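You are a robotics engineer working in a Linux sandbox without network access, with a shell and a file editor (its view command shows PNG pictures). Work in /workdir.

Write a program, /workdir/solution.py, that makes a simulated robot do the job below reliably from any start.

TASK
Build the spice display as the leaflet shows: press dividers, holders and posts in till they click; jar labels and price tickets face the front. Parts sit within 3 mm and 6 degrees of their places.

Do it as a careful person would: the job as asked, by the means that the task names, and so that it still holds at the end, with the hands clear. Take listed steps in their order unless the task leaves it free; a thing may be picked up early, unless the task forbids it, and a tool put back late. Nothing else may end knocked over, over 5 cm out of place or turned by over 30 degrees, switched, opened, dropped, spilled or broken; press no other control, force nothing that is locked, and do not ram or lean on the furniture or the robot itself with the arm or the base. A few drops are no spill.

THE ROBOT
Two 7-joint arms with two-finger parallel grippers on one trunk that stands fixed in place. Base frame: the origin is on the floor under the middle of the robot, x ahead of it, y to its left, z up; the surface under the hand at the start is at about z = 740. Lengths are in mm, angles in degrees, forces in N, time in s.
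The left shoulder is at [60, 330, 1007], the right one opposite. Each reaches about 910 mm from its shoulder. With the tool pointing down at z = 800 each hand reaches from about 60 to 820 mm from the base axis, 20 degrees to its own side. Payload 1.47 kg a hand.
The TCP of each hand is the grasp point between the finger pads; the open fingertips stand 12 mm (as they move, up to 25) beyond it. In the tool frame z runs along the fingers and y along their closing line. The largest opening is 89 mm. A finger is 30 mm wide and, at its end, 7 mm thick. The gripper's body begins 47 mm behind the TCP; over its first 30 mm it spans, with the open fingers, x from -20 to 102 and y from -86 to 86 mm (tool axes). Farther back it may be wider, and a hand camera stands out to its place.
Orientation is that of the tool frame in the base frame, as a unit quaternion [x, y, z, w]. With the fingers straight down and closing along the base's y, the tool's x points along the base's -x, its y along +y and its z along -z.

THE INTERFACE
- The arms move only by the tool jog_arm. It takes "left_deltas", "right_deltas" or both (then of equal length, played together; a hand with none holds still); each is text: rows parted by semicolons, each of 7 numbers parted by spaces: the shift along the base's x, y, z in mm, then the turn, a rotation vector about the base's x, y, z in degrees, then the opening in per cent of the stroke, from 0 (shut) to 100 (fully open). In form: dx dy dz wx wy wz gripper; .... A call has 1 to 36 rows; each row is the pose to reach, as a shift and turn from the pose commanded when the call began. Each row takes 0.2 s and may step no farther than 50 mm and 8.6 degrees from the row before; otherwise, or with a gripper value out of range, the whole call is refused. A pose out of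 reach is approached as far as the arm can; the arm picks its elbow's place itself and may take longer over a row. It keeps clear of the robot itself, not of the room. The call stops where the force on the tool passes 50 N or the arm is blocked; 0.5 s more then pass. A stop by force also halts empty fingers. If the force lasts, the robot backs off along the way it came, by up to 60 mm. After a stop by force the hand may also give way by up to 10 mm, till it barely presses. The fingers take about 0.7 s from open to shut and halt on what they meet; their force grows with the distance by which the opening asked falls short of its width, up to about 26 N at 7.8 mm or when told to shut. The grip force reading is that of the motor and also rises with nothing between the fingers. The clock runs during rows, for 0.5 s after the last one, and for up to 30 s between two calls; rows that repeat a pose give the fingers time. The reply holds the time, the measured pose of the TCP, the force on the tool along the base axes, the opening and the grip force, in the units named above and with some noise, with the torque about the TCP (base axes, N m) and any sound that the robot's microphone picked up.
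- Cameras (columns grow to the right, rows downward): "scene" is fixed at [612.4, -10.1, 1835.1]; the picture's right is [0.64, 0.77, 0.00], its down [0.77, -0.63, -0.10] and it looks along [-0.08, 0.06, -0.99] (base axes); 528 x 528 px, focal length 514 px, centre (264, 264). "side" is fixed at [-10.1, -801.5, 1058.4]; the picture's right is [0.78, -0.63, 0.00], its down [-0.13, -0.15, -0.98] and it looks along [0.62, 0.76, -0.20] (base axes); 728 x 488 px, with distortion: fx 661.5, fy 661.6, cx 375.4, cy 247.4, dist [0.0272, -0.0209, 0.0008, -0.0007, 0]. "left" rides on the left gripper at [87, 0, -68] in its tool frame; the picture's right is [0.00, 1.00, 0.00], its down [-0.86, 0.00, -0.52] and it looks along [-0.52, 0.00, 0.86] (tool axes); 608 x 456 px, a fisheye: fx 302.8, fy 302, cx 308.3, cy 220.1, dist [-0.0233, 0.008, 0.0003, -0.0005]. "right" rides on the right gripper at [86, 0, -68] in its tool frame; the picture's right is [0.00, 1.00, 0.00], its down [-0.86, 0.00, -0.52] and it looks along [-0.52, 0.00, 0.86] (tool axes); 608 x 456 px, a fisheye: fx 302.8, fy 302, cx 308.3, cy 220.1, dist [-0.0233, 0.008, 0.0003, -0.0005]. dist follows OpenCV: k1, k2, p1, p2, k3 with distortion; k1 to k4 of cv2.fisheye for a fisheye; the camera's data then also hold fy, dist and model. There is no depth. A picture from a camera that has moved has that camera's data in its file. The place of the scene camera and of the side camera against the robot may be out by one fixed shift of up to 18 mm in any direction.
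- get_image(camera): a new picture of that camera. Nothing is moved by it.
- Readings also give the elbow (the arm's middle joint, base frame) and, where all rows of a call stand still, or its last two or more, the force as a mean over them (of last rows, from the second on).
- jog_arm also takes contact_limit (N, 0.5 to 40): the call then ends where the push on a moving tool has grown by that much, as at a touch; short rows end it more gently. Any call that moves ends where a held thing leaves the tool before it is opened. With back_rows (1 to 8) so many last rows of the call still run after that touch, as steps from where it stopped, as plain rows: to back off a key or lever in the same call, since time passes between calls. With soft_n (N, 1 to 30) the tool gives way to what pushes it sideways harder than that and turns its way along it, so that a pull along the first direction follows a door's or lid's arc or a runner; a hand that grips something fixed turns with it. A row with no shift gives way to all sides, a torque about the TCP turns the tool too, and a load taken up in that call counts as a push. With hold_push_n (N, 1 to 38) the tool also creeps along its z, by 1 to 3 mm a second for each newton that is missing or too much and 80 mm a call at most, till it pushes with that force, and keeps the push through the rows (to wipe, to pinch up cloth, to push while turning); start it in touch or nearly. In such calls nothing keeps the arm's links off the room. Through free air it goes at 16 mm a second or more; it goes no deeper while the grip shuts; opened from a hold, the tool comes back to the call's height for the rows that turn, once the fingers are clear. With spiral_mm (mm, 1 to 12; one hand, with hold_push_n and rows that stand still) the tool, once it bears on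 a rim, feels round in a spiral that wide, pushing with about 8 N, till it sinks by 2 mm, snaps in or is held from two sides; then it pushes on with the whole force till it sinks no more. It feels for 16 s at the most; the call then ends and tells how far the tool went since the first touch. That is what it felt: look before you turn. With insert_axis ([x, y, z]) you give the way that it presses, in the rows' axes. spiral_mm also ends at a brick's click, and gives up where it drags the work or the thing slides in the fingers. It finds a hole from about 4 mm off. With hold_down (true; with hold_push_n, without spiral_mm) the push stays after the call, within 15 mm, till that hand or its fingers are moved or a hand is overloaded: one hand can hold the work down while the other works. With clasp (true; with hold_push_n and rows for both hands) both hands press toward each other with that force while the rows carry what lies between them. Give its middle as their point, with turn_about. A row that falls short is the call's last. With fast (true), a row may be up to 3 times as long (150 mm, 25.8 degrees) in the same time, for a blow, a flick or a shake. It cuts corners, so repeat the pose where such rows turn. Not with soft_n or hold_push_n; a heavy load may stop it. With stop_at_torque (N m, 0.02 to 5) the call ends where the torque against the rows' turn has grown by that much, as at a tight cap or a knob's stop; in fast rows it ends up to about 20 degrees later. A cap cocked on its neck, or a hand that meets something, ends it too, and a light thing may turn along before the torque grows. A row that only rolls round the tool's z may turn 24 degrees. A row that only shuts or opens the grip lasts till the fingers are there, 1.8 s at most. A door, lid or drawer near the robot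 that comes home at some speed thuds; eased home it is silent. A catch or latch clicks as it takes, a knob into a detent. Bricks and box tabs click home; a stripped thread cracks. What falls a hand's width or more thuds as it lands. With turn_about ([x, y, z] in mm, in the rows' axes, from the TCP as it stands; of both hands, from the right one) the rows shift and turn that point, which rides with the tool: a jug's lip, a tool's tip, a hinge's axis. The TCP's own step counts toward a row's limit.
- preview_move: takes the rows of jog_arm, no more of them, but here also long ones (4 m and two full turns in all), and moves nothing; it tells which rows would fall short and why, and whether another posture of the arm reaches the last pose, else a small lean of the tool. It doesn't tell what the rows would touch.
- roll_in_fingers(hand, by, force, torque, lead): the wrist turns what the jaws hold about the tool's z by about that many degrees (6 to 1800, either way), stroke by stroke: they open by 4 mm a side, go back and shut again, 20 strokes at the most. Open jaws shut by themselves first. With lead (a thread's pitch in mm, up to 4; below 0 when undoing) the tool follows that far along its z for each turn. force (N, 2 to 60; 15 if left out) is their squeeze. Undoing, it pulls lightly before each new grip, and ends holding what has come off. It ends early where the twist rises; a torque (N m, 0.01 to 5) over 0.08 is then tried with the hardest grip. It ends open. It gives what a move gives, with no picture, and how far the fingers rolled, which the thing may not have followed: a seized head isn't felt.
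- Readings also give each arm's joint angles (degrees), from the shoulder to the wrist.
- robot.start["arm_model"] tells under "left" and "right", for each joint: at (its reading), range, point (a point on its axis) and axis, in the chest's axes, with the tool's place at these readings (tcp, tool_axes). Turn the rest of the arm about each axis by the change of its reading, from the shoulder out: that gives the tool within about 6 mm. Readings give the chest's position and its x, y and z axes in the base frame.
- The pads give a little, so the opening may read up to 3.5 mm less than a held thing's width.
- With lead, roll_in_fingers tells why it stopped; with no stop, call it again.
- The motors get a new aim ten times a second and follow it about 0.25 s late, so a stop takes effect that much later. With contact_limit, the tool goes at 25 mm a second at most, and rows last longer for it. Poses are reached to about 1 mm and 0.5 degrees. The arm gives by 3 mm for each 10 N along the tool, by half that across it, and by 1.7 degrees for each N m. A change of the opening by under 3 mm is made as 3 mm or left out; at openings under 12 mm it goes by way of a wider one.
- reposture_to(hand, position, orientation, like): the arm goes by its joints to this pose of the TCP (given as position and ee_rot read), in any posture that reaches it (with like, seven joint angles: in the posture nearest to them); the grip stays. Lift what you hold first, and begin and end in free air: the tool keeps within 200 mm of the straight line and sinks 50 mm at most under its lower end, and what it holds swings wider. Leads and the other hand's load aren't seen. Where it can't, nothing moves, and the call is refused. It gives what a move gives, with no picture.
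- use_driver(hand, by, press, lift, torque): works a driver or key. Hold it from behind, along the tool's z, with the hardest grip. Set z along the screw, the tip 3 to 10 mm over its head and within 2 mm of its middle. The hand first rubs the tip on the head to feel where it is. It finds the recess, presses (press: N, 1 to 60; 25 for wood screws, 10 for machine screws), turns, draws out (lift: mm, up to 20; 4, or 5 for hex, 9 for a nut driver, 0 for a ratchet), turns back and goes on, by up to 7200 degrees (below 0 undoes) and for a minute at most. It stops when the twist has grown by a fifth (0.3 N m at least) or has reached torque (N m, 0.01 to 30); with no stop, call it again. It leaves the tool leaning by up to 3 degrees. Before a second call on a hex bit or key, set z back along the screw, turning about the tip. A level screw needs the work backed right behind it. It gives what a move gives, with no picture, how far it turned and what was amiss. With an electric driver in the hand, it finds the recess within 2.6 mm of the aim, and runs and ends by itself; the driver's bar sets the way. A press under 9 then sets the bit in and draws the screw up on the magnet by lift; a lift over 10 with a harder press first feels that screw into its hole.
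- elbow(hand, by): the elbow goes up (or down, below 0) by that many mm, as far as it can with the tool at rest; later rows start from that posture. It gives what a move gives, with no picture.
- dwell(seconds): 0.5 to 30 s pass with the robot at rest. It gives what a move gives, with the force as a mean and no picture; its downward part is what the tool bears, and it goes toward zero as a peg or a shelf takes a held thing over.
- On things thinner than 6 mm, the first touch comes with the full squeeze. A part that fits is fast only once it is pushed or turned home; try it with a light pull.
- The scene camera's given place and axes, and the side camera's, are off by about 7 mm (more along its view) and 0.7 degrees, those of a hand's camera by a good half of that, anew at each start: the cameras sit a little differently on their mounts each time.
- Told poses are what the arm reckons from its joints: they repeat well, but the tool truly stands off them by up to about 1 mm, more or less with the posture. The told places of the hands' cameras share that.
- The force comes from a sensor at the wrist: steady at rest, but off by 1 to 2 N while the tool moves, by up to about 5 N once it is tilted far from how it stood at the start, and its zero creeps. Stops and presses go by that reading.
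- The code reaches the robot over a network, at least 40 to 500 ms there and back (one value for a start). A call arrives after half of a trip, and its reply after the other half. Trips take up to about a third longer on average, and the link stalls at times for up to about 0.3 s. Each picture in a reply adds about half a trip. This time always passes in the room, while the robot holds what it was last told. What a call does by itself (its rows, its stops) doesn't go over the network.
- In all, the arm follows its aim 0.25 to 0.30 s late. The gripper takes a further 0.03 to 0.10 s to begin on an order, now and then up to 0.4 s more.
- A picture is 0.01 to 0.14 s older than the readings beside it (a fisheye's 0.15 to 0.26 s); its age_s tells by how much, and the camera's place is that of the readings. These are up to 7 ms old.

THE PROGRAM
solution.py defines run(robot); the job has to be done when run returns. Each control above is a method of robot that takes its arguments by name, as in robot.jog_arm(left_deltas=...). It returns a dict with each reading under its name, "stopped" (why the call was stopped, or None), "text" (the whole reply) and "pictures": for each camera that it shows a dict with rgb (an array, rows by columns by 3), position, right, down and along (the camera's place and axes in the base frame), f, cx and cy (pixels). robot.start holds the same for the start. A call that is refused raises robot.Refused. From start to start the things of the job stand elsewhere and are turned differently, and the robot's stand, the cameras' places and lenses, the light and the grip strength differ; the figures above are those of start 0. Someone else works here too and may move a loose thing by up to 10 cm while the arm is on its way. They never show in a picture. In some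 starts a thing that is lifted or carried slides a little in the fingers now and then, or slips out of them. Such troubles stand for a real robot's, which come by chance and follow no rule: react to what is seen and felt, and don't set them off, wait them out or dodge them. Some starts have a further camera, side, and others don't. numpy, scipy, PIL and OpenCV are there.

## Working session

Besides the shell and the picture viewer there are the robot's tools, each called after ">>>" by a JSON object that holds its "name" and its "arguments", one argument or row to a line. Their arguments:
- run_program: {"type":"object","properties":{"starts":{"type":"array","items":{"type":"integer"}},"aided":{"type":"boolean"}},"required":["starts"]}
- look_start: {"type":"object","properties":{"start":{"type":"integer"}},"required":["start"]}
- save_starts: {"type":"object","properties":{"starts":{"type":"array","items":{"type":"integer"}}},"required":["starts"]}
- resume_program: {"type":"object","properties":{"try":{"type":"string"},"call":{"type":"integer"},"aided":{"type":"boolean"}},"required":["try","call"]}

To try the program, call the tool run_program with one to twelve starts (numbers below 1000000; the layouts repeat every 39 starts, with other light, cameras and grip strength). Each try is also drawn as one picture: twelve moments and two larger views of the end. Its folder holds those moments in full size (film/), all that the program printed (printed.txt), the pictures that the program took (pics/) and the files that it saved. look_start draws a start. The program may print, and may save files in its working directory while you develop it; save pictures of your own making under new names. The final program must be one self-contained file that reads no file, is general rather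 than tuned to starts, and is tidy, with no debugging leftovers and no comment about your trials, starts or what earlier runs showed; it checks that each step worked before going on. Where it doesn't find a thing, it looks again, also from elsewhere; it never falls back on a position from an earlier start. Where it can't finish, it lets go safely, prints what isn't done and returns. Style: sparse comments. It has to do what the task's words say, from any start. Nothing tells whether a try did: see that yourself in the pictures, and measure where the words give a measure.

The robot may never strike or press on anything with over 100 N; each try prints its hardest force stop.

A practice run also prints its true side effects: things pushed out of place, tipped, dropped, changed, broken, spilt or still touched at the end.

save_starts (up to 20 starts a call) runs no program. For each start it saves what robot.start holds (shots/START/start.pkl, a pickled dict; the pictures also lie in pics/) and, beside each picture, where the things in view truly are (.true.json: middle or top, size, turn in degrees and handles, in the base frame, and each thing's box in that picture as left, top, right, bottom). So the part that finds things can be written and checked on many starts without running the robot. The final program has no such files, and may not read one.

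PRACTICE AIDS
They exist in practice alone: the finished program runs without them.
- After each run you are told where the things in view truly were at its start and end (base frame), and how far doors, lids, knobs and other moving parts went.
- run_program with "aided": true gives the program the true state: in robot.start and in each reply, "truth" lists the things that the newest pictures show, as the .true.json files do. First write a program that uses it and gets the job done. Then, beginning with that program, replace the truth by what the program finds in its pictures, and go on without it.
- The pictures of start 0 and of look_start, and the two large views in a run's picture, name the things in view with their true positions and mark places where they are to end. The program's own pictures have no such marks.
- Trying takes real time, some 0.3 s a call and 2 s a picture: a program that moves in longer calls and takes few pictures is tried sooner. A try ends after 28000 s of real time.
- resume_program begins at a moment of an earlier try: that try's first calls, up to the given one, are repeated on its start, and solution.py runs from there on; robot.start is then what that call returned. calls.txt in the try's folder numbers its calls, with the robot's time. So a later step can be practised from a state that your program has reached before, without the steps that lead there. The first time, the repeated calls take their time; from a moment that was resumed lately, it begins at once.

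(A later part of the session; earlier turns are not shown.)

```bash
cd /workdir/runs/020_start1; awk '/^STEP holder 2/{f=1} /^STEP holder 3/{f=0} f' log.txt | cut -c1-220 | grep -v '^base\|^look' | head -70
```

```text
STEP holder 2 806.0 274 175.79 1333.06
plan holder (612.8 -322.1 751.6 y-0.3 t0.0) 1.55 right (612.8 -322.1 787.6 y-90 t0) 21 right (547.9 59.4 793.5 y-90 t0) 25
  #275 t809 jog r (548.8 117.6 826.4 y-90 t0) F[ 0.3  0.3 -0.4] g20.8 q[11, 62, 56, 68, -49, 74, -26]   
  #276 t820 jog l (493.8 377.0 1135.1 y166 t7) F[0.5 0.5 0.4] g68.4 q[-9, -6, 6, 96, -6, 91, -16]   
  #277 t824 jog l (499.5 400.2 1016.9 y180 t0) F[0.4 0.4 0.3] g68.4 q[-11, -6, 2, 116, 0, 71, -9]   
  #278 t829 jog r (499.9 -400.0 1016.6 y-180 t0) F[ 0.3  0.3 -0.4] g20.8 q[-107, 25, 109, 114, -24, 76, 10]   
  #279 t832 rep r (499.9 -400.0 1016.5 y-180 t0) F[ 0.2  0.2 -0.2] g20.8 q[-9, -6, 0, 115, 0, 71, -10]   
  #280 t838 jog r (612.2 -322.3 825.5 y-90 t0) F[ 0.1  0.2 -0.4] g20.8 q[-6, 26, 8, 108, -4, 47, -86]   
  #281 view 63 right eye [ 616. -240.  897.]
fit holder (612.8 -322.1 751.6 y-0.3 t0.0) (612.6 -322.5 751.7 y0.0 t0.1) 0.74 716.24 [63]
sight holder (612.6 -322.5 751.7 y0.0 t0.1) 0.74 716.24 0.86 0.006397364 1.15
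fit holder (612.6 -322.5 751.7 y0.0 t0.1) (612.7 -322.3 751.8 y-0.0 t0.1) 0.69 2211.46 [15, 16, 17, 63]
sight holder (612.7 -322.3 751.8 y-0.0 t0.1) 0.69 2211.46 0.88 0.015031076 1.11
  #282 t840 jog r (612.3 -322.2 825.8 y-90 t0) F[ 0.3  0.6 -0.3] g20.8 q[-6, 26, 8, 108, -4, 47, -86]   
  #283 t842 jog r (613.1 -322.9 787.8 y-90 t0) F[ 0.3  0.4 -0.2] g20.8 q[-6, 30, 8, 108, -5, 42, -85] 7  
  #284 t844 jog r (613.1 -322.8 787.9 y-90 t0) F[-0.1  0.5 -0.3] g9.2 q[-6, 30, 8, 108, -5, 42, -85]   
  #285 t845 jog r (612.7 -322.0 801.8 y-90 t0) F[ 0.2  0.2 -0.4] g9.2 q[-6, 28, 8, 108, -5, 44, -86] 25  
  #286 t850 jog r (548.0 59.5 861.5 y-90 t0) F[ 0.   0.3 -0.2] g8.8 q[26, 37, 17, 85, -12, 60, -45]   
DROP holder 22 27 (548.0 60.1 825.4 y0.2 t0.1)
  #287 t852 jog r (547.9 59.4 861.4 y-90 t0) F[ 0.1  0.4 -0.2] g22.8 q[25, 37, 17, 85, -12, 60, -45]   
TROUBLE the holder slipped out of the fingers
  #288 t854 jog r (547.8 59.4 861.4 y-90 t0) F[ 0.   0.4 -0.1] g26.0 q[25, 37, 17, 85, -12, 60, -45]   
  #289 t856 jog r (547.9 58.7 900.7 y-90 t0) F[ 0.1  0.2 -0.6] g26.0 q[25, 34, 18, 82, -11, 65, -45] 15  
  #290 t861 jog r (603.0 48.2 963.0 y-12 t5) F[ 0.  -0.1 -0.1] g26.0 q[21, 51, 30, 46, -19, 90, -126]   
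  #291 view 64 right eye [ 529.   67. 1042.]
  #292 t866 jog l (506.8 136.1 925.4 y-62 t20) F[0.9 0.8 0.3] g68.4 q[-3, -3, 22, 132, 24, 38, 120]   
  #293 view 65 left eye [456. 235. 961.]
  #294 t872 jog r (429.1 -59.8 964.9 y-177 t21) F[-0.1  0.3 -0.5] g26.0 q[0, -18, 34, 139, 21, 37, 19]   
  #295 t877 jog r (519.3 22.0 965.7 y53 t25) F[-0.2  0.2 -0.4] g26.0 q[-17, 10, 54, 119, -2, 31, 164]   
  #296 view 66 right eye [453. -60. 996.]
  #297 t882 jog l (631.6 64.5 975.5 y-177 t10) F[0.4 0.7 0.4] g68.4 q[11, 48, 28, 47, -15, 97, 34]   
  #298 view 67 left eye [ 735.   68. 1030.]
fit base (617.9 59.2 757.5 y-0.2 t0.0) (618.3 60.0 757.5 y-0.1 t0.0) 0.66 14153.05 [64, 65, 66, 67]
fit base (618.3 60.0 757.5 y-0.1 t0.0) (618.1 60.0 757.6 y-0.1 t0.0) 0.82 3481.8 [64]
fit base (618.3 60.0 757.5 y-0.1 t0.0) (618.3 60.1 757.8 y-0.1 t0.0) 0.67 3428.52 [65]
fit base (618.3 60.0 757.5 y-0.1 t0.0) (618.2 60.3 757.7 y-0.1 t0.0) 0.73 3426.7 [66]
fit base (618.3 60.0 757.5 y-0.1 t0.0) (618.8 61.4 757.6 y-0.1 t0.0) 0.74 3856.06 [67]
fit holder (554.5 60.7 777.0 y65.2 t179.6) (554.1 61.1 777.5 y74.8 t179.8) 0.46 1497.24 [64, 65, 66, 67]
sight holder (554.1 61.1 777.5 y74.8 t179.8) 0.46 1497.24 0.7 0.0 0.8
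fit holder (546.3 70.8 762.3 y167.7 t90.2) (544.0 71.0 761.7 y167.9 t90.2) 0.4 1633.46 [64, 65, 66, 67]
sight holder (544.0 71.0 761.7 y167.9 t90.2) 0.4 1633.46 0.67 0.0 0.73
fit holder (372.6 72.3 747.1 y90.5 t0.3) (374.0 71.8 747.1 y90.4 t0.3) 0.24 1331.71 [64, 65, 66, 67]
sight holder (374.0 71.8 747.1 y90.4 t0.3) 0.24 1331.71 0.61 0.35954645 0.32
fit holder (390.0 74.0 764.6 y-32.4 t90.0) (390.1 73.5 764.8 y-32.5 t90.1) 0.25 1091.44 [64, 65, 66, 67]
sight holder (390.1 73.5 764.8 y-32.5 t90.1) 0.25 1091.44 0.57 0.35029706 0.32
fit holder (663.6 -2.4 778.7 y175.5 t179.5) (662.8 -3.0 779.1 y157.8 t179.5) 0.43 894.27 [64, 65, 66, 67]
sight holder (662.8 -3.0 779.1 y157.8 t179.5) 0.43 894.27 0.53 0.0 0.68
fit holder (554.4 60.7 776.8 y-122.9 t179.6) (550.1 60.9 777.1 y-100.3 t179.7) 0.47 1470.99 [64, 65, 66, 67]
sight holder (550.1 60.9 777.1 y-100.3 t179.7) 0.47 1470.99 0.57 0.0 0.74
fit holder (553.8 59.8 763.7 y1.8 t0.5) (554.5 60.9 764.5 y0.6 t0.5) 0.47 2046.46 [64, 65, 66, 67]
sight holder (554.5 60.9 764.5 y0.6 t0.5) 0.47 2046.46 0.7 0.0 0.81
fit holder (546.9 70.6 761.9 y165.7 t90.1) (548.5 71.4 761.9 y165.0 t90.1) 0.42 1588.88 [64, 65, 66, 67]
sight holder (548.5 71.4 761.9 y165.0 t90.1) 0.42 1588.88 0.57 0.0 0.69
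fit holder (558.9 61.9 760.1 y17.8 t89.6) (560.0 60.1 760.0 y17.8 t89.7) 0.42 1773.5 [64, 65, 66, 67]
sight holder (560.0 60.1 760.0 y17.8 t89.7) 0.42 1773.5 0.62 0.0 0.67
fit holder (544.9 61.4 759.6 y-157.5 t90.5) (546.2 61.4 760.0 y-156.7 t90.6) 0.38 1552.97 [64, 65, 66, 67]
sight holder (546.2 61.4 760.0 y-156.7 t90.6) 0.38 1552.97 0.5 0.0 0.55
fit holder (560.5 58.4 762.8 y-19.1 t90.0) (559.9 60.5 762.7 y-18.4 t90.1) 0.41 2060.49 [64, 65, 66, 67]
sight holder (559.9 60.5 762.7 y-18.4 t90.1) 0.41 2060.49 0.67 0.0 0.74
fit holder (612.7 -322.3 751.8 y-0.0 t0.1) (613.0 -322.9 752.6 y-0.2 t0.4) 0.33 638.8 [64, 65, 66, 67]
sight holder (613.0 -322.9 752.6 y-0.2 t0.4) 0.33 638.8 -0.77 0.026556464 -0.1
fit holder (547.9 59.4 757.5 y-0.2 t0.0) (549.6 58.3 760.9 y0.4 t1.4) 0.48 2021.59 [64, 65, 66, 67]
sight holder (549.6 58.3 760.9 y0.4 t1.4) 0.48 2021.59 0.49 0.0 0.72
fit holder (548.0 60.1 825.4 y0.2 t0.1) (546.6 60.5 823.7 y0.3 t1.2) 0.33 2497.52 [64, 65, 66, 67]
sight holder (546.6 60.5 823.7 y0.3 t1.2) 0.33 2497.52 -0.61 4.0000975e-07 0.02
fit holder (548.0 60.1 764.9 y0.2 t0.1) (549.3 60.9 767.4 y1.1 t1.0) 0.47 2086.94 [64, 65, 66, 67]
sight holder (549.3 60.9 767.4 y1.1 t1.0) 0.47 2086.94 0.31 0.0 0.62
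fit holder (544.5 60.2 754.1 y13.3 t50.2) (543.5 59.1 753.8 y12.3 t49.6) 0.45 1686.58 [64, 65, 66, 67]
sight holder (543.5 59.1 753.8 y12.3 t49.6) 0.45 1686.58 0.64 0.0 0.58
fit holder (554.2 62.3 759.0 y3.3 t12.6) (553.2 63.3 759.7 y3.4 t10.8) 0.48 1988.24 [64, 65, 66, 67]
```

```bash
cd /workdir/runs/020_start1; awk '/^STEP red ticket/{f=1} /^STEP yellow ticket/{f=0} f' log.txt | cut -c1-220 | grep -v '^base\|^look' | head -60; cat /workdir/dev/hooks.py | head -120
```

```text
STEP red ticket 1496.7 461 363.95 2251.93
print red ticket (496.8 280.9 751.1 y0.1 t0.1) 0.59 [6, 7, 8, 9]
  #462 t1508 jog r (469.6 -364.3 1011.1 y-166 t7) F[1.1 0.1 0.2] g68.4 q[-23, -13, 20, 122, -2, 71, -16]   
  #463 t1509 jog r (499.4 -400.2 1017.5 y180 t0) F[0.2 0.5 0.2] g68.4 q[-26, -7, 16, 116, 2, 70, -11]   
  #464 t1514 jog l (499.8 401.0 1016.6 y-180 t0) F[ 0.7  0.6 -0.3] g24.8 q[-107, 25, 110, 115, -24, 75, 11]   
  #465 t1517 rep l (499.5 401.4 1016.5 y-180 t0) F[0.7 0.8 0. ] g24.8 q[-10, -6, 1, 116, 0, 70, -9]   
  #466 t1524 jog l (455.6 291.2 874.3 y-15 t23) F[ 0.6  0.6 -0.1] g24.8 q[-16, -17, 25, 158, 34, 17, 144]   
  #467 view 112 left eye [347. 322. 905.]
fit red ticket (496.8 280.9 751.1 y0.1 t0.1) (497.2 280.1 751.0 y0.4 t0.1) 0.71 237.54 [112]
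sight red ticket (497.2 280.1 751.0 y0.4 t0.1) 0.71 237.54 0.82 0.0 1.06
fit red ticket (497.2 280.1 751.0 y0.4 t0.1) (496.7 280.3 751.1 y0.6 t0.1) 0.65 609.62 [7, 8, 9, 112]
sight red ticket (496.7 280.3 751.1 y0.6 t0.1) 0.65 609.62 0.76 6.8841345e-08 1.0
print red ticket (496.7 280.3 751.1 y0.6 t0.1) 10.45 [6, 7, 8, 9, 112]
plan red ticket (496.7 280.3 751.1 y0.6 t0.1) 0.16 left (496.7 280.3 801.1 y91 t0) 28 left (549.3 118.7 811.3 y90 t0) 18
  #468 t1526 jog l (455.6 291.3 874.3 y-15 t23) F[ 0.6  0.7 -0.2] g28.1 q[-16, -17, 25, 158, 34, 17, 144]   
  #469 t1532 jog l (483.3 284.2 851.9 y175 t26) F[0.7 0.9 0. ] g28.1 q[-7, 18, 8, 113, 11, 72, -13]   
  #470 t1535 jog l (497.5 280.1 840.7 y90 t0) F[0.7 0.6 0. ] g28.1 q[-9, 6, 15, 133, -2, 41, -81]   
  #471 view 113 left eye [496. 188. 913.]
fit red ticket (496.7 280.3 751.1 y0.6 t0.1) (498.8 281.4 751.2 y-0.3 t0.1) 0.88 352.87 [113]
sight red ticket (498.8 281.4 751.2 y-0.3 t0.1) 0.88 352.87 0.52 0.0 1.1
fit red ticket (498.8 281.4 751.2 y-0.3 t0.1) (498.8 279.8 751.3 y-0.3 t0.2) 0.77 746.0 [8, 9, 112, 113]
sight red ticket (498.8 279.8 751.3 y-0.3 t0.2) 0.77 746.0 0.74 6.996087e-08 1.12
gone yellow ticket (498.6 441.1 751.6 y-0.1 t0.0)
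fit yellow ticket (387.7 444.9 738.2 y144.9 t0.1) (387.5 445.0 738.3 y144.9 t0.1) 0.18 59.58 [113]
sight yellow ticket (387.5 445.0 738.3 y144.9 t0.1) 0.18 59.58 0.37 0.0 0.17
fit yellow ticket (527.7 515.3 739.5 y15.0 t0.0) (523.5 515.4 739.4 y15.3 t0.1) 0.37 110.16 [113]
sight yellow ticket (523.5 515.4 739.4 y15.3 t0.1) 0.37 110.16 0.01 0.0 0.26
sight yellow ticket (451.8 513.8 740.8 y46.3 t90.0) 0.0 0.0 0.05 0.0 -0.97
sight yellow ticket (454.9 479.5 740.8 y-29.2 t90.0) 0.0 0.0 0.03 0.0 -0.98
fit yellow ticket (507.7 516.9 739.0 y135.9 t0.1) (510.8 516.9 739.0 y138.0 t0.1) 0.4 122.95 [113]
sight yellow ticket (510.8 516.9 739.0 y138.0 t0.1) 0.4 122.95 -0.01 0.00022908363 0.29
fit yellow ticket (509.2 516.9 739.6 y14.8 t0.0) (509.1 516.7 739.4 y15.1 t0.1) 0.43 106.72 [113]
sight yellow ticket (509.1 516.7 739.4 y15.1 t0.1) 0.43 106.72 0.02 0.0 0.32
fit yellow ticket (509.1 516.7 739.4 y15.1 t0.1) (503.4 518.1 740.2 y10.3 t1.3) 0.58 102.92 [113]
sight yellow ticket (503.4 518.1 740.2 y10.3 t1.3) 0.58 102.92 0.0 0.0003705021 0.46
fit yellow ticket (503.4 518.1 740.2 y10.3 t1.3) (501.8 518.3 740.4 y6.1 t1.8) 0.66 94.11 [113]
sight yellow ticket (501.8 518.3 740.4 y6.1 t1.8) 0.66 94.11 0.02 0.00039801715 0.53
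fit yellow ticket (501.3 518.5 739.5 y6.1 t0.0) (501.6 518.5 739.5 y5.6 t0.0) 0.68 90.51 [113]
sight yellow ticket (501.6 518.5 739.5 y5.6 t0.0) 0.68 90.51 0.04 0.00035533463 0.55
best yellow ticket (501.6 518.5 739.5 y5.6 t0.0) 0.55 [113]
  #472 t1538 jog l (499.0 279.6 840.8 y90 t0) F[ 0.6  0.7 -0.1] g28.1 q[-9, 6, 15, 133, -2, 42, -82]   
  #473 t1541 jog l (499.2 279.6 801.5 y90 t0) F[0.8 0.7 0. ] g28.1 q[-8, 11, 15, 134, -5, 35, -80] 7  
  #474 t1542 jog l (499.1 279.5 801.5 y90 t0) F[ 0.7  0.7 -0.1] g2.0 q[-8, 11, 15, 134, -5, 35, -80]   
  #475 t1544 jog l (498.9 279.7 815.3 y90 t0) F[ 0.7  0.3 -0.4] g2.0 q[-8, 9, 15, 134, -4, 37, -81] 25  
  #476 t1547 jog l (529.5 182.6 865.1 y90 t0) F[ 1.   1.1 -0.4] g2.0 q[-1, 12, 19, 120, -6, 48, -69]   
DROP red ticket 10 18 (529.4 182.9 814.9 y-0.3 t0.1)
  #477 t1548 jog l (529.1 182.8 865.4 y90 t0) F[0.6 0.5 0. ] g15.9 q[-1, 12, 19, 121, -6, 48, -69]   
TROUBLE the red ticket slipped out of the fingers
  #478 t1550 jog l (529.0 182.7 865.4 y90 t0) F[ 0.6  0.7 -0.2] g18.8 q[-1, 12, 19, 121, -6, 48, -69]   
  #479 t1552 jog l (529.1 183.1 905.6 y90 t0) F[ 0.2  0.6 -0.1] g18.8 q[-2, 8, 20, 118, -4, 54, -70] 15  
  #480 t1556 jog l (563.5 188.6 945.0 y9 t20) F[ 0.7  0.8 -0.3] g18.8 q[-9, 30, 28, 83, -4, 89, -152]   
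  #481 view 114 left eye [ 502.  181. 1044.]
  #482 t1562 jog l (525.6 212.2 941.1 y174 t34) F[0.7 0.2 0.1] g18.8 q[-18, -13, 34, 145, 46, 17, -26]   
  #483 t1567 jog l (496.9 230.4 939.0 y-56 t10) F[ 0.6  0.6 -0.2] g18.8 q[-68, -25, 72, 130, 38, 58, 107]   
  #484 view 115 left eye [441. 317. 994.]
  #485 t1570 rep l (497.3 230.7 939.1 y-56 t10) F[ 0.9  0.4 -0.4] g18.8 q[9, -7, 1, 132, 10, 49, 128]   
  #486 t1575 jog l (490.5 173.1 938.6 y136 t10) F[ 0.8  0.6 -0.3] g18.8 q[14, 6, 8, 113, -5, 70, -20]   
  #487 t1579 jog l (488.0 142.1 938.8 y44 t10) F[ 1.   0.5 -0.4] g18.8 q[15, -1, 12, 124, -11, 54, -102]   
  #488 view 116 left eye [412.  72. 994.]
  #489 t1584 jog l (557.0 180.4 945.8 y174 t0) F[ 0.9  0.8 -0.3] g18.8 q[13, 10, 4, 108, -1, 62, 11]   


# ---------------------------------------------------------------- development hooks
import os, pickle, time, copy
DEV = dict(n=0, calls=0, truth=None, t=0, on=os.path.basename(os.getcwd()) != 'workdir', rig=None, wall=time.time())
np.set_printoptions(suppress=True, linewidth=200)


def log(*a):
    if DEV['on']:
        with open('log.txt', 'a') as f:
            print(*a, file=f)
    elif DEV.get('echo'):
        print(*a)


def ps(T):
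    if T is None: return 'None'
    return '(%.1f %.1f %.1f y%.1f t%.1f)' % (*T[:3, 3], yaw_of(T), angle(T[:3, 2], Z))


def pt(T):
    return '(%.1f %.1f %.1f y%.0f t%.0f)' % (*T[:3, 3], np.degrees(np.arctan2(-T[0, 1], T[1, 1])), angle(T[:3, 2], -Z))


def freeze(things):
    return [(t.kind, t.colour, None if t.pose is None else t.pose.copy(), t.placed) for t in things]


class Skip(Exception):
    pass


STEP_LIMIT, RUN_LIMIT = 450, 2300


def note(what, *a):
    if what == 'STEP':
        DEV['until'] = DEV['t'] + STEP_LIMIT
        if DEV['t'] > RUN_LIMIT and DEV['on']: raise Trouble('dev time limit')
    if what == 'call':
        rig, control, arguments, reply = a
        DEV['calls'] += 1; DEV['t'] = reply['t']; DEV['rig'] = rig
        side = arguments.get('hand') or ('left' if 'left_deltas' in arguments else 'right' if 'right_deltas' in arguments else None)
        extra = [l for l in reply['text'].split('\n') if l and not l.startswith(('left_', 'right_', 'chest', 't:', 'left joints', 'right joints', 'stopped'))]
        opts = {k: v for k, v in arguments.items() if 'deltas' not in k and k not in ('hand', 'position', 'orientation', 'like')}
        for arm in rig.arms:
            if arm.side == side or side is None and arm.held:
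                log('  #%d t%.0f %s %s %s F%s g%.1f q%s' % (DEV['calls'], reply['t'], control[:3], arm.side[0], pt(arm.pose), arm.force.round(1), arm.gap,
                    np.degrees(arm.q).round().astype(int).tolist()), ' '.join(map(str, opts.values())), (reply['stopped'] or '').split('; the comm')[0].replace('the force on the tool changed by as much as was asked', 'touch').replace('stopped in ', ''), ' '.join(extra))
        if DEV['on'] and DEV['t'] > DEV.get('until', 1e9):
            for arm in rig.arms: arm.aim = arm.pose
            DEV['until'] = 1e9; raise Skip('dev step limit')
    elif what == 'look':
        arm, view = a
        view.id = DEV['n']; DEV['n'] += 1; DEV['calls'] += 1
        if not DEV['on']: return
        rig = arm.rig if isinstance(arm, Arm) else arm
        name = arm.side if isinstance(arm, Arm) else 'scene'
        d = {k: v for k, v in view.__dict__.items() if k not in ('blockers', 'rgb')}
        d.update(jpg=cv2.imencode('.png', view.rgb)[1], name=name, things=freeze(rig.things), truth=DEV['truth'], table=rig.table,
                 arms=[(x.pose, x.q, x.gap, x.held and rig.things.index(x.held)) for x in rig.arms])
        pickle.dump(d, open('v%03d.pkl' % view.id, 'wb'))
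        log('  #%d view %d %s eye %s' % (DEV['calls'], view.id, name, view.eye.round()))
    else:
        if what == 'best' and DEV['on']: pickle.dump((a[0].hints, a[0].last), open('h%03d.pkl' % a[3][-1], 'wb'))
        log(what, *[ps(x) if isinstance(x, np.ndarray) and x.shape == (4, 4) else np.round(x, 2) if isinstance(x, (np.ndarray, float)) else str(x) for x in a])


def _picture(self, camera):
    reply = self.robot.get_image(camera=camera)
    DEV['truth'] = reply.get('truth')
    return reply['pictures'][camera]


Rig.picture = _picture

_install = Job.install


def _dev_install(self, step):
    try:
        _install(self, step)
    except (Skip, Trouble) as trouble:
        if 'dev time' in str(trouble) or not DEV['on']: raise
        DEV['until'] = 1e9
        print('Not done:', step.name, trouble); log('SKIP', step.name, trouble)
        self.recover(trouble)
        step.done, step.kind = (lambda: True), 'divider'


Job.install = _dev_install
```

```bash
cd /workdir/runs/020_start1; awk '/^STEP holder 2/{f=1} /^STEP holder 3/{f=0} f' log.txt | cut -c1-200 | grep -v '^base\|^look\|^fit\|^sight' | sed -n '28,120p'
```

```text
  #298 view 67 left eye [ 735.   68. 1030.]
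best holder (554.4 61.8 764.9 y0.6 t0.0) 0.82 [64, 65, 66, 67]
  #299 t900 jog r (499.6 -400.3 1017.0 y-180 t0) F[ 0.3  0.2 -0.2] g26.0 q[-46, -8, 35, 115, 5, 71, -13]   
  #300 t902 rep r (499.8 -400.5 1017.2 y-180 t0) F[ 0.5  0.3 -0.3] g26.0 q[-9, -6, 0, 115, 0, 71, -9]   
  #301 t908 jog l (542.7 75.2 881.9 y-52 t10) F[0.5 0.4 0. ] g68.4 q[15, 14, 13, 117, 1, 40, 154]   
  #302 view 68 left eye [481. 158. 937.]
  #303 t913 jog r (506.3 -33.8 946.9 y64 t20) F[ 0.   0.2 -0.3] g26.0 q[5, 3, 26, 123, 15, 38, 137]   
  #304 view 69 right eye [ 458. -124.  986.]
  #305 t918 jog l (538.8 58.0 906.9 y-166 t15) F[0.2 0.8 0.3] g68.4 q[2, 31, 31, 88, -5, 75, 46]   
  #306 view 70 left eye [644.  81. 952.]
best holder (549.8 70.3 777.4 y-159.6 t180.0) 0.81 [68, 69, 70]
found holder (549.8 70.3 777.4 y-159.6 t180.0) 0.81
drag holder [576.4   70.28 757.53] [-40.     0.09   0.  ] 3
  #307 t950 jog l (538.7 57.9 907.0 y-166 t15) F[0.2 0.7 0.2] g0.0 q[2, 31, 31, 88, -5, 75, 46]   
  #308 t953 jog l (575.9 70.9 829.7 y-180 t0) F[0.2 0.3 0.3] g0.0 q[3, 32, 27, 100, -18, 52, 39]   
  #309 t958 jog l (576.8 70.4 796.0 y-180 t0) F[0.2 0.4 0.9] g0.0 q[4, 36, 26, 101, -20, 48, 40] 3.5 row 24 (left hand): touch 
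  #310 t961 jog l (536.4 70.3 795.9 y-180 t0) F[0.4 0.6 0.2] g0.0 q[4, 30, 27, 110, -19, 44, 42] 12  
  #311 t963 jog l (536.5 70.4 846.2 y-180 t0) F[0.3 0.4 0.2] g0.0 q[2, 25, 29, 109, -15, 50, 39]   
  #312 t970 jog l (518.0 90.5 940.4 y10 t19) F[ 0.1  0.5 -0.1] g0.0 q[-7, 30, 41, 88, -8, 85, -136]   
  #313 t971 jog l (553.5 71.8 944.7 y3 t20) F[0.2 0.5 0.3] g0.0 q[-2, 40, 40, 71, -13, 93, -141]   
  #314 view 71 left eye [ 491.   71. 1044.]
  #315 t978 jog l (519.2 100.0 953.6 y168 t33) F[0.2 0.6 0.1] g0.0 q[-20, -10, 48, 140, 34, 16, -9]   
  #316 t983 jog l (492.7 122.1 938.7 y-62 t10) F[0.3 0.5 0.3] g0.0 q[-69, -27, 84, 123, 40, 59, 113]   
  #317 view 72 left eye [447. 215. 994.]
  #318 t985 jog r (467.0 1.9 926.0 y53 t20) F[-0.2  0.1 -0.2] g26.0 q[10, 2, 28, 129, 8, 30, 158]   
  #319 view 73 right eye [403. -78. 965.]
  #320 t990 jog l (500.5 399.9 1017.3 y-180 t0) F[-0.1  0.5  0.2] g0.0 q[-58, -9, 46, 115, 7, 71, -15]   
  #321 t992 rep l (500.7 399.8 1017.7 y-180 t0) F[0.3 0.3 0.3] g0.0 q[-10, -6, 1, 115, 0, 71, -9]   
  #322 t995 jog l (575.8 57.8 937.9 y168 t10) F[-0.1  0.8 -0.1] g0.0 q[15, 33, 17, 76, -6, 82, 19]   
  #323 view 74 left eye [676.  34. 993.]
best holder (541.6 78.4 753.0 y164.2 t7.2) 0.71 [71, 72, 73, 74]
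  #324 t1018 jog l (581.7 87.3 892.8 y11 t20) F[0.2 0.9 0.3] g0.0 q[-6, 47, 43, 72, -17, 87, -135]   
  #325 t1020 jog l (581.7 87.1 874.8 y11 t20) F[0.2 0.5 0. ] g0.0 q[-6, 48, 43, 74, -17, 84, -135]   
  #326 view 75 left eye [520.  77. 974.]
  #327 t1032 jog l (544.9 95.7 1014.5 y176 t39) F[ 0.3  0.4 -0.3] g0.0 q[-38, -20, 65, 134, 37, 18, 0]   
  #328 t1038 jog l (512.8 102.5 876.7 y-39 t20) F[0.1 0.7 0. ] g0.0 q[-72, -47, 91, 130, 74, 53, 117]   
  #329 view 76 left eye [428. 174. 913.]
  #330 t1041 jog r (524.8 12.7 908.0 y76 t20) F[ 0.2  0.3 -0.2] g26.0 q[6, 17, 28, 114, 9, 37, 130]   
  #331 view 77 right eye [497. -86. 947.]
  #332 t1047 jog l (499.8 399.7 1017.6 y180 t0) F[ 0.   0.3 -0.1] g0.0 q[-80, -16, 64, 115, 15, 73, -21]   
  #333 t1049 rep l (500.0 399.4 1017.6 y180 t0) F[0.3 0.8 0. ] g0.0 q[-9, -6, 0, 115, 0, 71, -9]   
  #334 t1053 jog l (574.1 86.4 945.2 y-169 t25) F[0.5 1.  0.2] g0.0 q[13, 42, 12, 60, 6, 99, 34]   
  #335 view 78 left eye [686. 106. 971.]
best holder (538.2 59.9 757.4 y0.8 t0.4) 0.7 [75, 76, 77, 78]
  #336 t1071 jog l (634.8 140.6 944.8 y-61 t20) F[0.3 0.7 0. ] g0.0 q[31, 46, -15, 53, -2, 96, 138]   
  #337 view 79 left eye [ 608.  197. 1044.]
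  #338 t1074 jog l (595.7 224.3 939.2 y-66 t10) F[0.5 0.8 0.2] g0.0 q[21, 12, -14, 108, 14, 55, 114]   
  #339 view 80 left eye [556. 320. 994.]
  #340 t1082 jog l (569.9 162.0 1020.3 y125 t14) F[0.3 0.7 0. ] g0.0 q[11, 26, 9, 73, -2, 96, -36]   
  #341 t1087 jog l (555.7 129.1 915.5 y34 t5) F[0.1 0.7 0.4] g0.0 q[2, 18, 21, 103, -2, 62, -123]   
  #342 view 81 left eye [483.  84. 995.]
  #343 t1095 jog l (644.9 163.2 946.0 y164 t0) F[ 0.1  0.8 -0.2] g0.0 q[14, 28, 3, 83, -1, 69, 0]   
  #344 view 82 left eye [ 733.  136. 1018.]
best holder (664.4 41.0 779.4 y92.8 t172.8) 0.68 [79, 80, 81, 82]
  #345 t1111 jog l (685.1 76.0 874.9 y59 t20) F[ 0.2  0.5 -0.2] g0.0 q[3, 56, 26, 53, -2, 78, -102]   
  #346 view 83 left eye [651.  24. 974.]
  #347 t1120 jog l (499.6 400.0 1017.5 y180 t0) F[ 0.4  0.4 -0.3] g0.0 q[-20, -6, 10, 116, 1, 71, -10]   
  #348 t1125 jog l (643.0 67.9 945.2 y-52 t25) F[ 0.2  0.6 -0.7] g0.0 q[6, 21, 18, 103, 10, 36, 142]   
  #349 view 84 left eye [574. 159. 972.]
  #350 t1130 jog r (633.0 -20.1 908.0 y64 t20) F[ 0.   0.2 -0.2] g26.0 q[7, 29, 22, 96, 3, 41, 139]   
  #351 view 85 right eye [ 585. -111.  947.]
  #352 t1135 jog l (668.3 47.5 907.9 y-121 t25) F[ 0.5  0.6 -0.1] g0.0 q[3, 55, 30, 52, 1, 81, 80]   
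  #353 view 86 left eye [730. 144. 934.]
best holder (665.4 23.5 780.0 y-146.4 t173.9) 0.56 [83, 84, 85, 86]
  #354 t1154 jog r (516.8 -116.5 940.8 y-134 t29) F[ 0.   0.9 -0.7] g26.0 q[-8, 43, 50, 73, -21, 105, -9]   
  #355 t1158 jog r (670.1 -72.8 962.7 y-25 t5) F[ 0.  -0.1 -0.1] g26.0 q[0, 60, 64, 43, -47, 98, -118]   
  #356 view 87 right eye [ 602.  -38. 1041.]
  #357 t1162 jog l (577.2 20.6 954.4 y-60 t35) F[0.5 0.8 0. ] g0.0 q[-2, 12, 32, 119, 30, 24, 123]   
  #358 view 88 left eye [520. 122. 960.]
  #359 t1167 jog r (499.7 -399.8 1016.6 y-180 t0) F[ 0.4  0.3 -0.4] g26.0 q[-116, 17, 114, 115, -16, 73, 4]   
  #360 t1171 rep r (499.9 -399.8 1016.7 y-180 t0) F[ 0.3  0.3 -0.1] g26.0 q[-9, -6, 0, 115, 0, 71, -9]   
  #361 t1176 jog r (581.9 -80.1 965.5 y40 t25) F[0.  0.2 0. ] g26.0 q[5, 7, 20, 119, 9, 31, 157]   
  #362 view 89 right eye [ 499. -146.  996.]
  #363 t1181 jog r (646.1 -54.4 946.0 y170 t0) F[ 0.1  0.2 -0.1] g26.0 q[9, 40, 26, 67, -17, 77, 43]   
  #364 view 90 right eye [ 727.  -71. 1018.]
best holder (539.8 59.9 763.9 y-177.7 t82.2) 0.86 [87, 88, 89, 90]
found holder (539.8 59.9 763.9 y-177.7 t82.2) 0.86
plan holder (539.8 59.9 763.9 y-177.7 t82.2) 8.5 left (523.3 59.1 782.7 y1 t7) 78 right (547.9 59.4 787.5 y-90 t0) 25
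  #365 t1194 jog l (577.5 20.9 954.2 y-60 t35) F[ 0.4  0.7 -0.4] g78.0 q[-2, 12, 32, 119, 30, 24, 123]   
  #366 t1203 jog l (412.1 122.0 1064.5 y134 t54) F[ 0.8  0.8 -0.1] g78.0 q[6, 45, 50, 55, -17, 144, -1]   
  #367 t1204 jog l (412.2 121.9 1064.4 y130 t53) F[ 0.3  1.1 -0.1] g78.0 q[6, 45, 52, 55, -19, 144, -5]   left hand out of reach, approached as far as the arm can: row 1 (row 1: the arm would meet the
TROUBLE the left arm fell short
  #368 t1208 jog l (499.9 400.8 1017.2 y180 t0) F[0.3 0.5 0.1] g78.0 q[-47, -8, 36, 116, 5, 71, -13]   
  #369 t1210 rep l (499.8 400.5 1017.3 y180 t0) F[ 0.4  0.7 -0.1] g78.0 q[-9, -6, 0, 116, 0, 71, -9]   
  #370 t1213 jog r (499.1 -400.0 1017.0 y180 t0) F[ 0.5  0.1 -0.1] g26.0 q[-26, -6, 16, 115, 2, 71, -11]   
plan holder (539.8 59.9 763.9 y-177.7 t82.2) 8.99 right (523.3 59.1 782.7 y1 t7) 78 left (548.6 60.6 787.5 y90 t0) 25
  #371 t1217 jog r (499.4 -399.6 1017.0 y180 t0) F[0.4 0.3 0.1] g78.4 q[-26, -6, 16, 115, 2, 71, -11]   
  #372 t1222 jog r (522.2 19.8 886.4 y-14 t7) F[ 0.5  0.1 -0.3] g78.4 q[3, 36, 42, 90, -20, 68, -118]   
  #373 t1225 jog r (523.1 58.6 821.2 y1 t8) F[ 0.4  0.4 -0.3] g78.4 q[8, 47, 41, 85, -26, 65, -128]   
  #374 view 91 right eye [450.  59. 903.]
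best holder (529.3 61.4 776.7 y97.0 t177.4) 0.81 [91]
  #375 t1230 jog r (599.5 41.4 963.0 y-19 t5) F[ 0.2  0.4 -0.4] g78.4 q[16, 49, 37, 52, -22, 88, -118]   
  #376 view 92 right eye [ 528.   69. 1042.]
```

```bash
cd /workdir/runs/020_start1; awk '/^STEP red ticket/{f=1} /^STEP yellow ticket/{f=0} f' log.txt | cut -c1-200 | grep -v '^base\|^look\|^fit\|^sight' | grep -B1 -A9 '^plan' | sed -n '12,75p'
```

```text
--
  #499 view 121 left eye [558. 150. 939.]
plan red ticket (529.7 183.1 740.6 y-1.4 t89.9) 8.34 left (511.8 183.5 764.2 y179 t0) 52 right (549.3 118.7 811.3 y-90 t0) 18
  #500 t1621 jog l (493.7 195.6 852.0 y146 t10) F[ 0.4  0.6 -0.1] g52.0 q[13, 2, 3, 139, 5, 30, -22]   
  #501 t1624 jog l (511.9 184.0 793.1 y179 t0) F[ 0.5  0.5 -0.2] g52.0 q[21, 17, -3, 127, 1, 36, 16]   
  #502 view 122 left eye [604. 179. 865.]
  #503 t1626 jog l (511.6 184.7 793.1 y179 t0) F[0.6 0.8 0.1] g52.0 q[20, 17, -3, 127, 2, 36, 16]   
  #504 t1628 jog l (511.7 184.7 764.8 y179 t0) F[0.7 0.5 0. ] g52.0 q[20, 21, -2, 127, 2, 32, 16] 7  
  #505 t1629 jog l (511.6 184.7 763.2 y179 t0) F[0.5 0.6 0.2] g52.0 q[20, 21, -2, 127, 2, 32, 16] 3.5 row 4 (left hand): touch 
  #506 t1631 jog l (513.4 184.3 766.5 y179 t0) F[0.2 1.5 7.4] g0.0 q[20, 21, -3, 127, 2, 32, 16]   
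  #507 t1633 jog l (513.4 183.9 766.6 y179 t0) F[0.6 0.7 0.2] g52.0 q[20, 21, -3, 127, 2, 32, 16]   
  #508 t1635 jog l (510.1 185.1 790.0 y179 t1) F[ 0.7  0.7 -0.2] g52.0 q[21, 17, -3, 127, 2, 36, 16]   
--
  #528 view 130 left eye [569. 175. 938.]
plan red ticket (530.8 189.2 740.9 y-0.3 t89.6) 8.34 left (513.0 189.2 764.5 y180 t0) 52 right (549.0 118.3 811.3 y-90 t0) 18
  #529 t1707 jog l (492.3 193.1 851.6 y168 t10) F[0.6 0.8 0.1] g52.0 q[21, 1, -3, 139, -2, 29, 8]   
  #530 t1709 jog l (512.6 189.0 793.6 y180 t0) F[0.8 0.8 0. ] g52.0 q[21, 17, -4, 127, 2, 36, 16]   
  #531 view 131 left eye [605. 186. 865.]
  #532 t1712 jog l (512.9 189.4 764.4 y180 t0) F[0.3 0.8 0.3] g52.0 q[22, 21, -5, 127, 4, 32, 15] 7  
  #533 t1713 jog l (512.8 189.4 763.1 y180 t0) F[0.5 0.7 0.3] g52.0 q[22, 21, -5, 127, 4, 32, 15] 3.5 row 4 (left hand): touch 
  #534 t1716 jog l (514.1 188.7 766.6 y180 t0) F[0.3 0.5 6.8] g0.0 q[22, 21, -5, 127, 4, 32, 14]   
  #535 t1717 jog l (514.3 188.3 766.7 y180 t0) F[ 0.7  0.7 -0.2] g52.4 q[22, 21, -5, 127, 4, 32, 14]   
  #536 t1719 jog l (512.0 189.8 790.2 y180 t0) F[0.7 0.9 0. ] g52.4 q[23, 17, -6, 127, 3, 36, 15]   
TROUBLE the fingers did not close on the red ticket (0.0 mm)
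--
  #557 view 139 left eye [554. 157. 939.]
plan red ticket (531.0 193.7 740.8 y-0.2 t89.9) 8.34 left (513.1 193.7 764.4 y180 t0) 52 right (548.9 118.0 811.3 y-90 t0) 18
  #558 t1792 jog l (496.4 208.9 852.3 y140 t10) F[ 0.9  0.8 -0.2] g52.4 q[20, 2, -6, 139, 8, 31, -33]   
  #559 t1795 jog l (513.0 193.3 793.8 y180 t0) F[0.8 0.8 0.4] g52.4 q[26, 17, -9, 128, 4, 36, 14]   
  #560 view 140 left eye [605. 190. 866.]
  #561 t1797 jog l (512.6 194.5 793.1 y180 t0) F[0.6 0.9 0. ] g52.4 q[26, 17, -9, 128, 4, 36, 14]   
  #562 t1799 jog l (513.1 195.1 764.7 y180 t0) F[0.8 0.9 0. ] g52.4 q[27, 21, -10, 128, 6, 32, 12] 7  
  #563 t1800 jog l (513.2 194.9 763.0 y180 t0) F[0.8 1.1 0.3] g52.4 q[27, 21, -10, 128, 6, 32, 12] 3.5 row 4 (left hand): touch 
  #564 t1802 jog l (515.6 195.6 766.5 y180 t0) F[1.7 2.7 7. ] g0.0 q[26, 21, -10, 128, 7, 32, 11]   
  #565 t1804 jog l (515.5 195.1 766.7 y180 t0) F[ 0.6  0.9 -0.2] g51.6 q[26, 21, -10, 128, 7, 32, 11]   
  #566 t1806 jog l (510.2 193.6 790.2 y180 t1) F[0.7 1.  0. ] g51.6 q[28, 17, -11, 128, 5, 36, 13]   
--
  #585 view 148 left eye [565. 178. 939.]
plan red ticket (531.4 200.7 741.1 y-1.0 t89.7) 8.34 left (513.5 200.9 764.8 y179 t0) 52 right (549.0 118.1 811.3 y-90 t0) 18
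  #586 t1866 jog l (493.3 209.2 852.6 y158 t10) F[ 0.5  0.8 -0.2] g51.6 q[12, 1, 4, 140, 2, 29, -9]   
  #587 t1868 jog l (513.8 201.2 793.8 y179 t0) F[ 0.6  0.7 -0.1] g51.6 q[18, 16, -2, 128, 0, 36, 15]   
  #588 view 149 left eye [606. 197. 865.]
  #589 t1871 jog l (513.4 200.5 764.8 y179 t0) F[ 0.7  0.4 -0.1] g51.6 q[18, 20, -2, 128, 1, 32, 15] 7  
  #590 t1872 jog l (513.5 200.8 763.4 y179 t0) F[0.7 0.6 0.2] g51.6 q[17, 21, -1, 128, 1, 32, 15] 3.5 row 4 (left hand): touch 
  #591 t1874 jog l (514.8 200.9 766.4 y179 t0) F[0.8 0.2 6.3] g0.0 q[17, 20, -1, 128, 1, 32, 14]   
  #592 t1876 jog l (514.9 200.8 766.6 y179 t0) F[ 0.7  0.8 -0.1] g51.6 q[17, 20, -1, 128, 1, 32, 14]   
  #593 t1878 jog l (511.7 201.3 791.0 y179 t1) F[ 0.8  0.5 -0.4] g51.6 q[17, 17, -1, 128, 1, 36, 14]   
TROUBLE the fingers did not close on the red ticket (0.0 mm)
--
  #613 view 157 left eye [569. 192. 939.]
plan red ticket (531.7 205.6 740.8 y-1.3 t89.6) 8.69 left (513.9 206.0 764.5 y179 t0) 49 right (549.0 118.1 811.3 y-90 t0) 18
  #614 t1950 jog l (492.6 210.1 852.0 y169 t10) F[ 0.7  0.5 -0.1] g48.4 q[17, 1, -1, 140, -2, 29, 7]   
  #615 t1952 jog l (513.8 205.4 794.3 y179 t0) F[0.4 0.5 0.1] g48.4 q[22, 16, -6, 128, 3, 36, 11]   
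  #616 view 158 left eye [606. 201. 866.]
  #617 t1956 jog l (514.4 205.6 767.6 y179 t0) F[0.4 1.  0.7] g48.8 q[21, 20, -6, 128, 4, 32, 11] 7 row 7 (left hand): touch 
  #618 t1957 jog l (514.4 205.5 767.7 y179 t0) F[0.4 1.3 0.5] g48.8 q[21, 20, -6, 128, 4, 32, 11]   
  #619 t1958 jog l (513.9 205.1 794.1 y179 t0) F[ 0.3  0.9 -0.2] g48.4 q[22, 16, -6, 128, 3, 36, 12]   
TROUBLE the fingers did not close on the red ticket (48.8 mm)
  #620 t1963 jog l (500.1 399.9 1017.1 y180 t0) F[ 0.6  0.5 -0.3] g48.4 q[10, -7, -18, 116, -2, 70, -7]   
  #621 t1968 jog l (545.9 218.4 945.1 y22 t20) F[0.6 0.8 0. ] g48.4 q[12, 21, -5, 92, 11, 85, -154]   
```

```bash
cd /workdir/dev; cat mz.py; cat s3.py; python3 mz.py 60 020_start1:68,69,70,75,76,77,91:545,62,768
```

```text
# mz.py radius run:ids:x,y,z ... -> view/s.png, one row per case
from off import *
r=int(sys.argv[1]); rows=[]
for a in sys.argv[2:]:
    run,ids,c=a.split(':'); c=[float(x) for x in c.split(',')]
    ims=[cv2.resize(draw(v,[],3,(c,r)),(320,256),interpolation=cv2.INTER_AREA) for v in load(run,[int(i) for i in ids.split(',')])]
    rows.append(np.concatenate(ims+[ims[0]*0]*(4-len(ims)),1))
cv2.imwrite('../view/s.png',np.clip(np.concatenate(rows)[...,::-1]*1.35,0,255))
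# search harness on recorded hunts (016+): s3.py "glob" kind[,kind] [firstid] [v]
from off import *
import glob,os,re,time
P=lambda l:flat(*[float(a) for a in re.search(r'\((\S+) (\S+) (\S+) y(\S+) ',l).groups()])
def hunts(pattern,kinds):
    for d in sorted(glob.glob('../runs/'+pattern)):
        run=os.path.basename(d); origin=last=goal=None
        for l in open(d+'/log.txt'):
            if l.startswith('STEP'): step=' '.join(l.split()[1:-4]); origin=last=None
            if l.startswith('plan'): origin=P(l)
            if l.startswith(('DROP','checked','found')) and '(' in l: last=P(l)
            if l.startswith('best'):
                ids=eval(l[l.rindex('['):]); name=l[5:].split(' (')[0].split(' None')[0]; kind=name.split()[-1]
                if len(ids)>2 and kind in kinds and 'step' in dir():
                    V=load(run,ids); th=things_of(V[0]); colour=name.split()[0] if ' ' in name else None
                    part=next(t for t in th if t.pose is None and (t.kind,t.colour)==(kind,colour)); others=[t for t in th if t.pose is not None]
                    base=next(t for t in th if t.kind=='base'); J=Job.__new__(Job); J.lanes=list(COLOURS); goal=base.pose@next(s for s in J.steps() if s.name==step).place
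                    if os.path.exists(f'{d}/h{ids[-1]:03d}.pkl'): part.hints,part.last=pickle.load(open(f'{d}/h{ids[-1]:03d}.pkl','rb'))
                    else: part.hints=[T for T in (origin,goal,last if last is not None else goal) if T is not None]; part.last=moved(part.hints[-1],part.shape.centre)
                    tt=[t for t in true_things([v.truth for v in V]) if (t.kind,t.colour)==(kind,colour) and all(norm(t.mid-o.centre)>4 for o in others)] if V[0].truth else []
                    yield run,ids,V,part,others,(min(tt,key=lambda t:norm(t.mid-part.last)) if tt else None),l
if __name__=='__main__':
    only=[int(a) for a in sys.argv[3:] if a.isdigit()]
    for run,ids,V,part,others,tt,l in hunts(sys.argv[1],sys.argv[2]):
        if only and ids[0] not in only: continue
        t0=time.process_time(); DEV['echo']='v' in sys.argv
        f=search(part,V,others,V[0].table,np.r_[part.last[:2],770],220)
        s='%s %s %d was %s cpu%.0f '%(run.replace('_start','/'),part,ids[0],l.split(')')[1].split()[0] if ')' in l else None,time.process_time()-t0)
        if f:
            m=moved(f.pose,part.shape.centre); s+='%s w%.2f(m%.2f s%.2f L%.0f)'%(ps(f.pose),f.worth,f.met,f.share,f.length)
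            if part.kind=='ticket':
                U,mg=upright_print(part,f.pose,V,others); s+=' print y%.0f %.1f'%(yaw_of(U),mg)
                if tt and tt.tilt<45 and abs(wrap(yaw_of(U)-yaw_of(tt.pose)))>90: s+=' WRONGPRINT'
            if tt: e=norm(m-tt.mid); dt=angle(f.pose[:3,2],Z)-tt.tilt; s+=' err %.1f/%.0f %s'%(e,dt,'BAD true %s t%d'%(tt.mid,tt.tilt) if e>3 or abs(dt)>6 and not(part.kind in('ticket','sign') and abs(dt+2*tt.tilt-180)<6) else '')
        print(s,flush=True)[ WARN:0@1.067] global loadsave.cpp:1063 imwrite_ Unsupported depth image for selected encoder is fallbacked to CV_8U.
```

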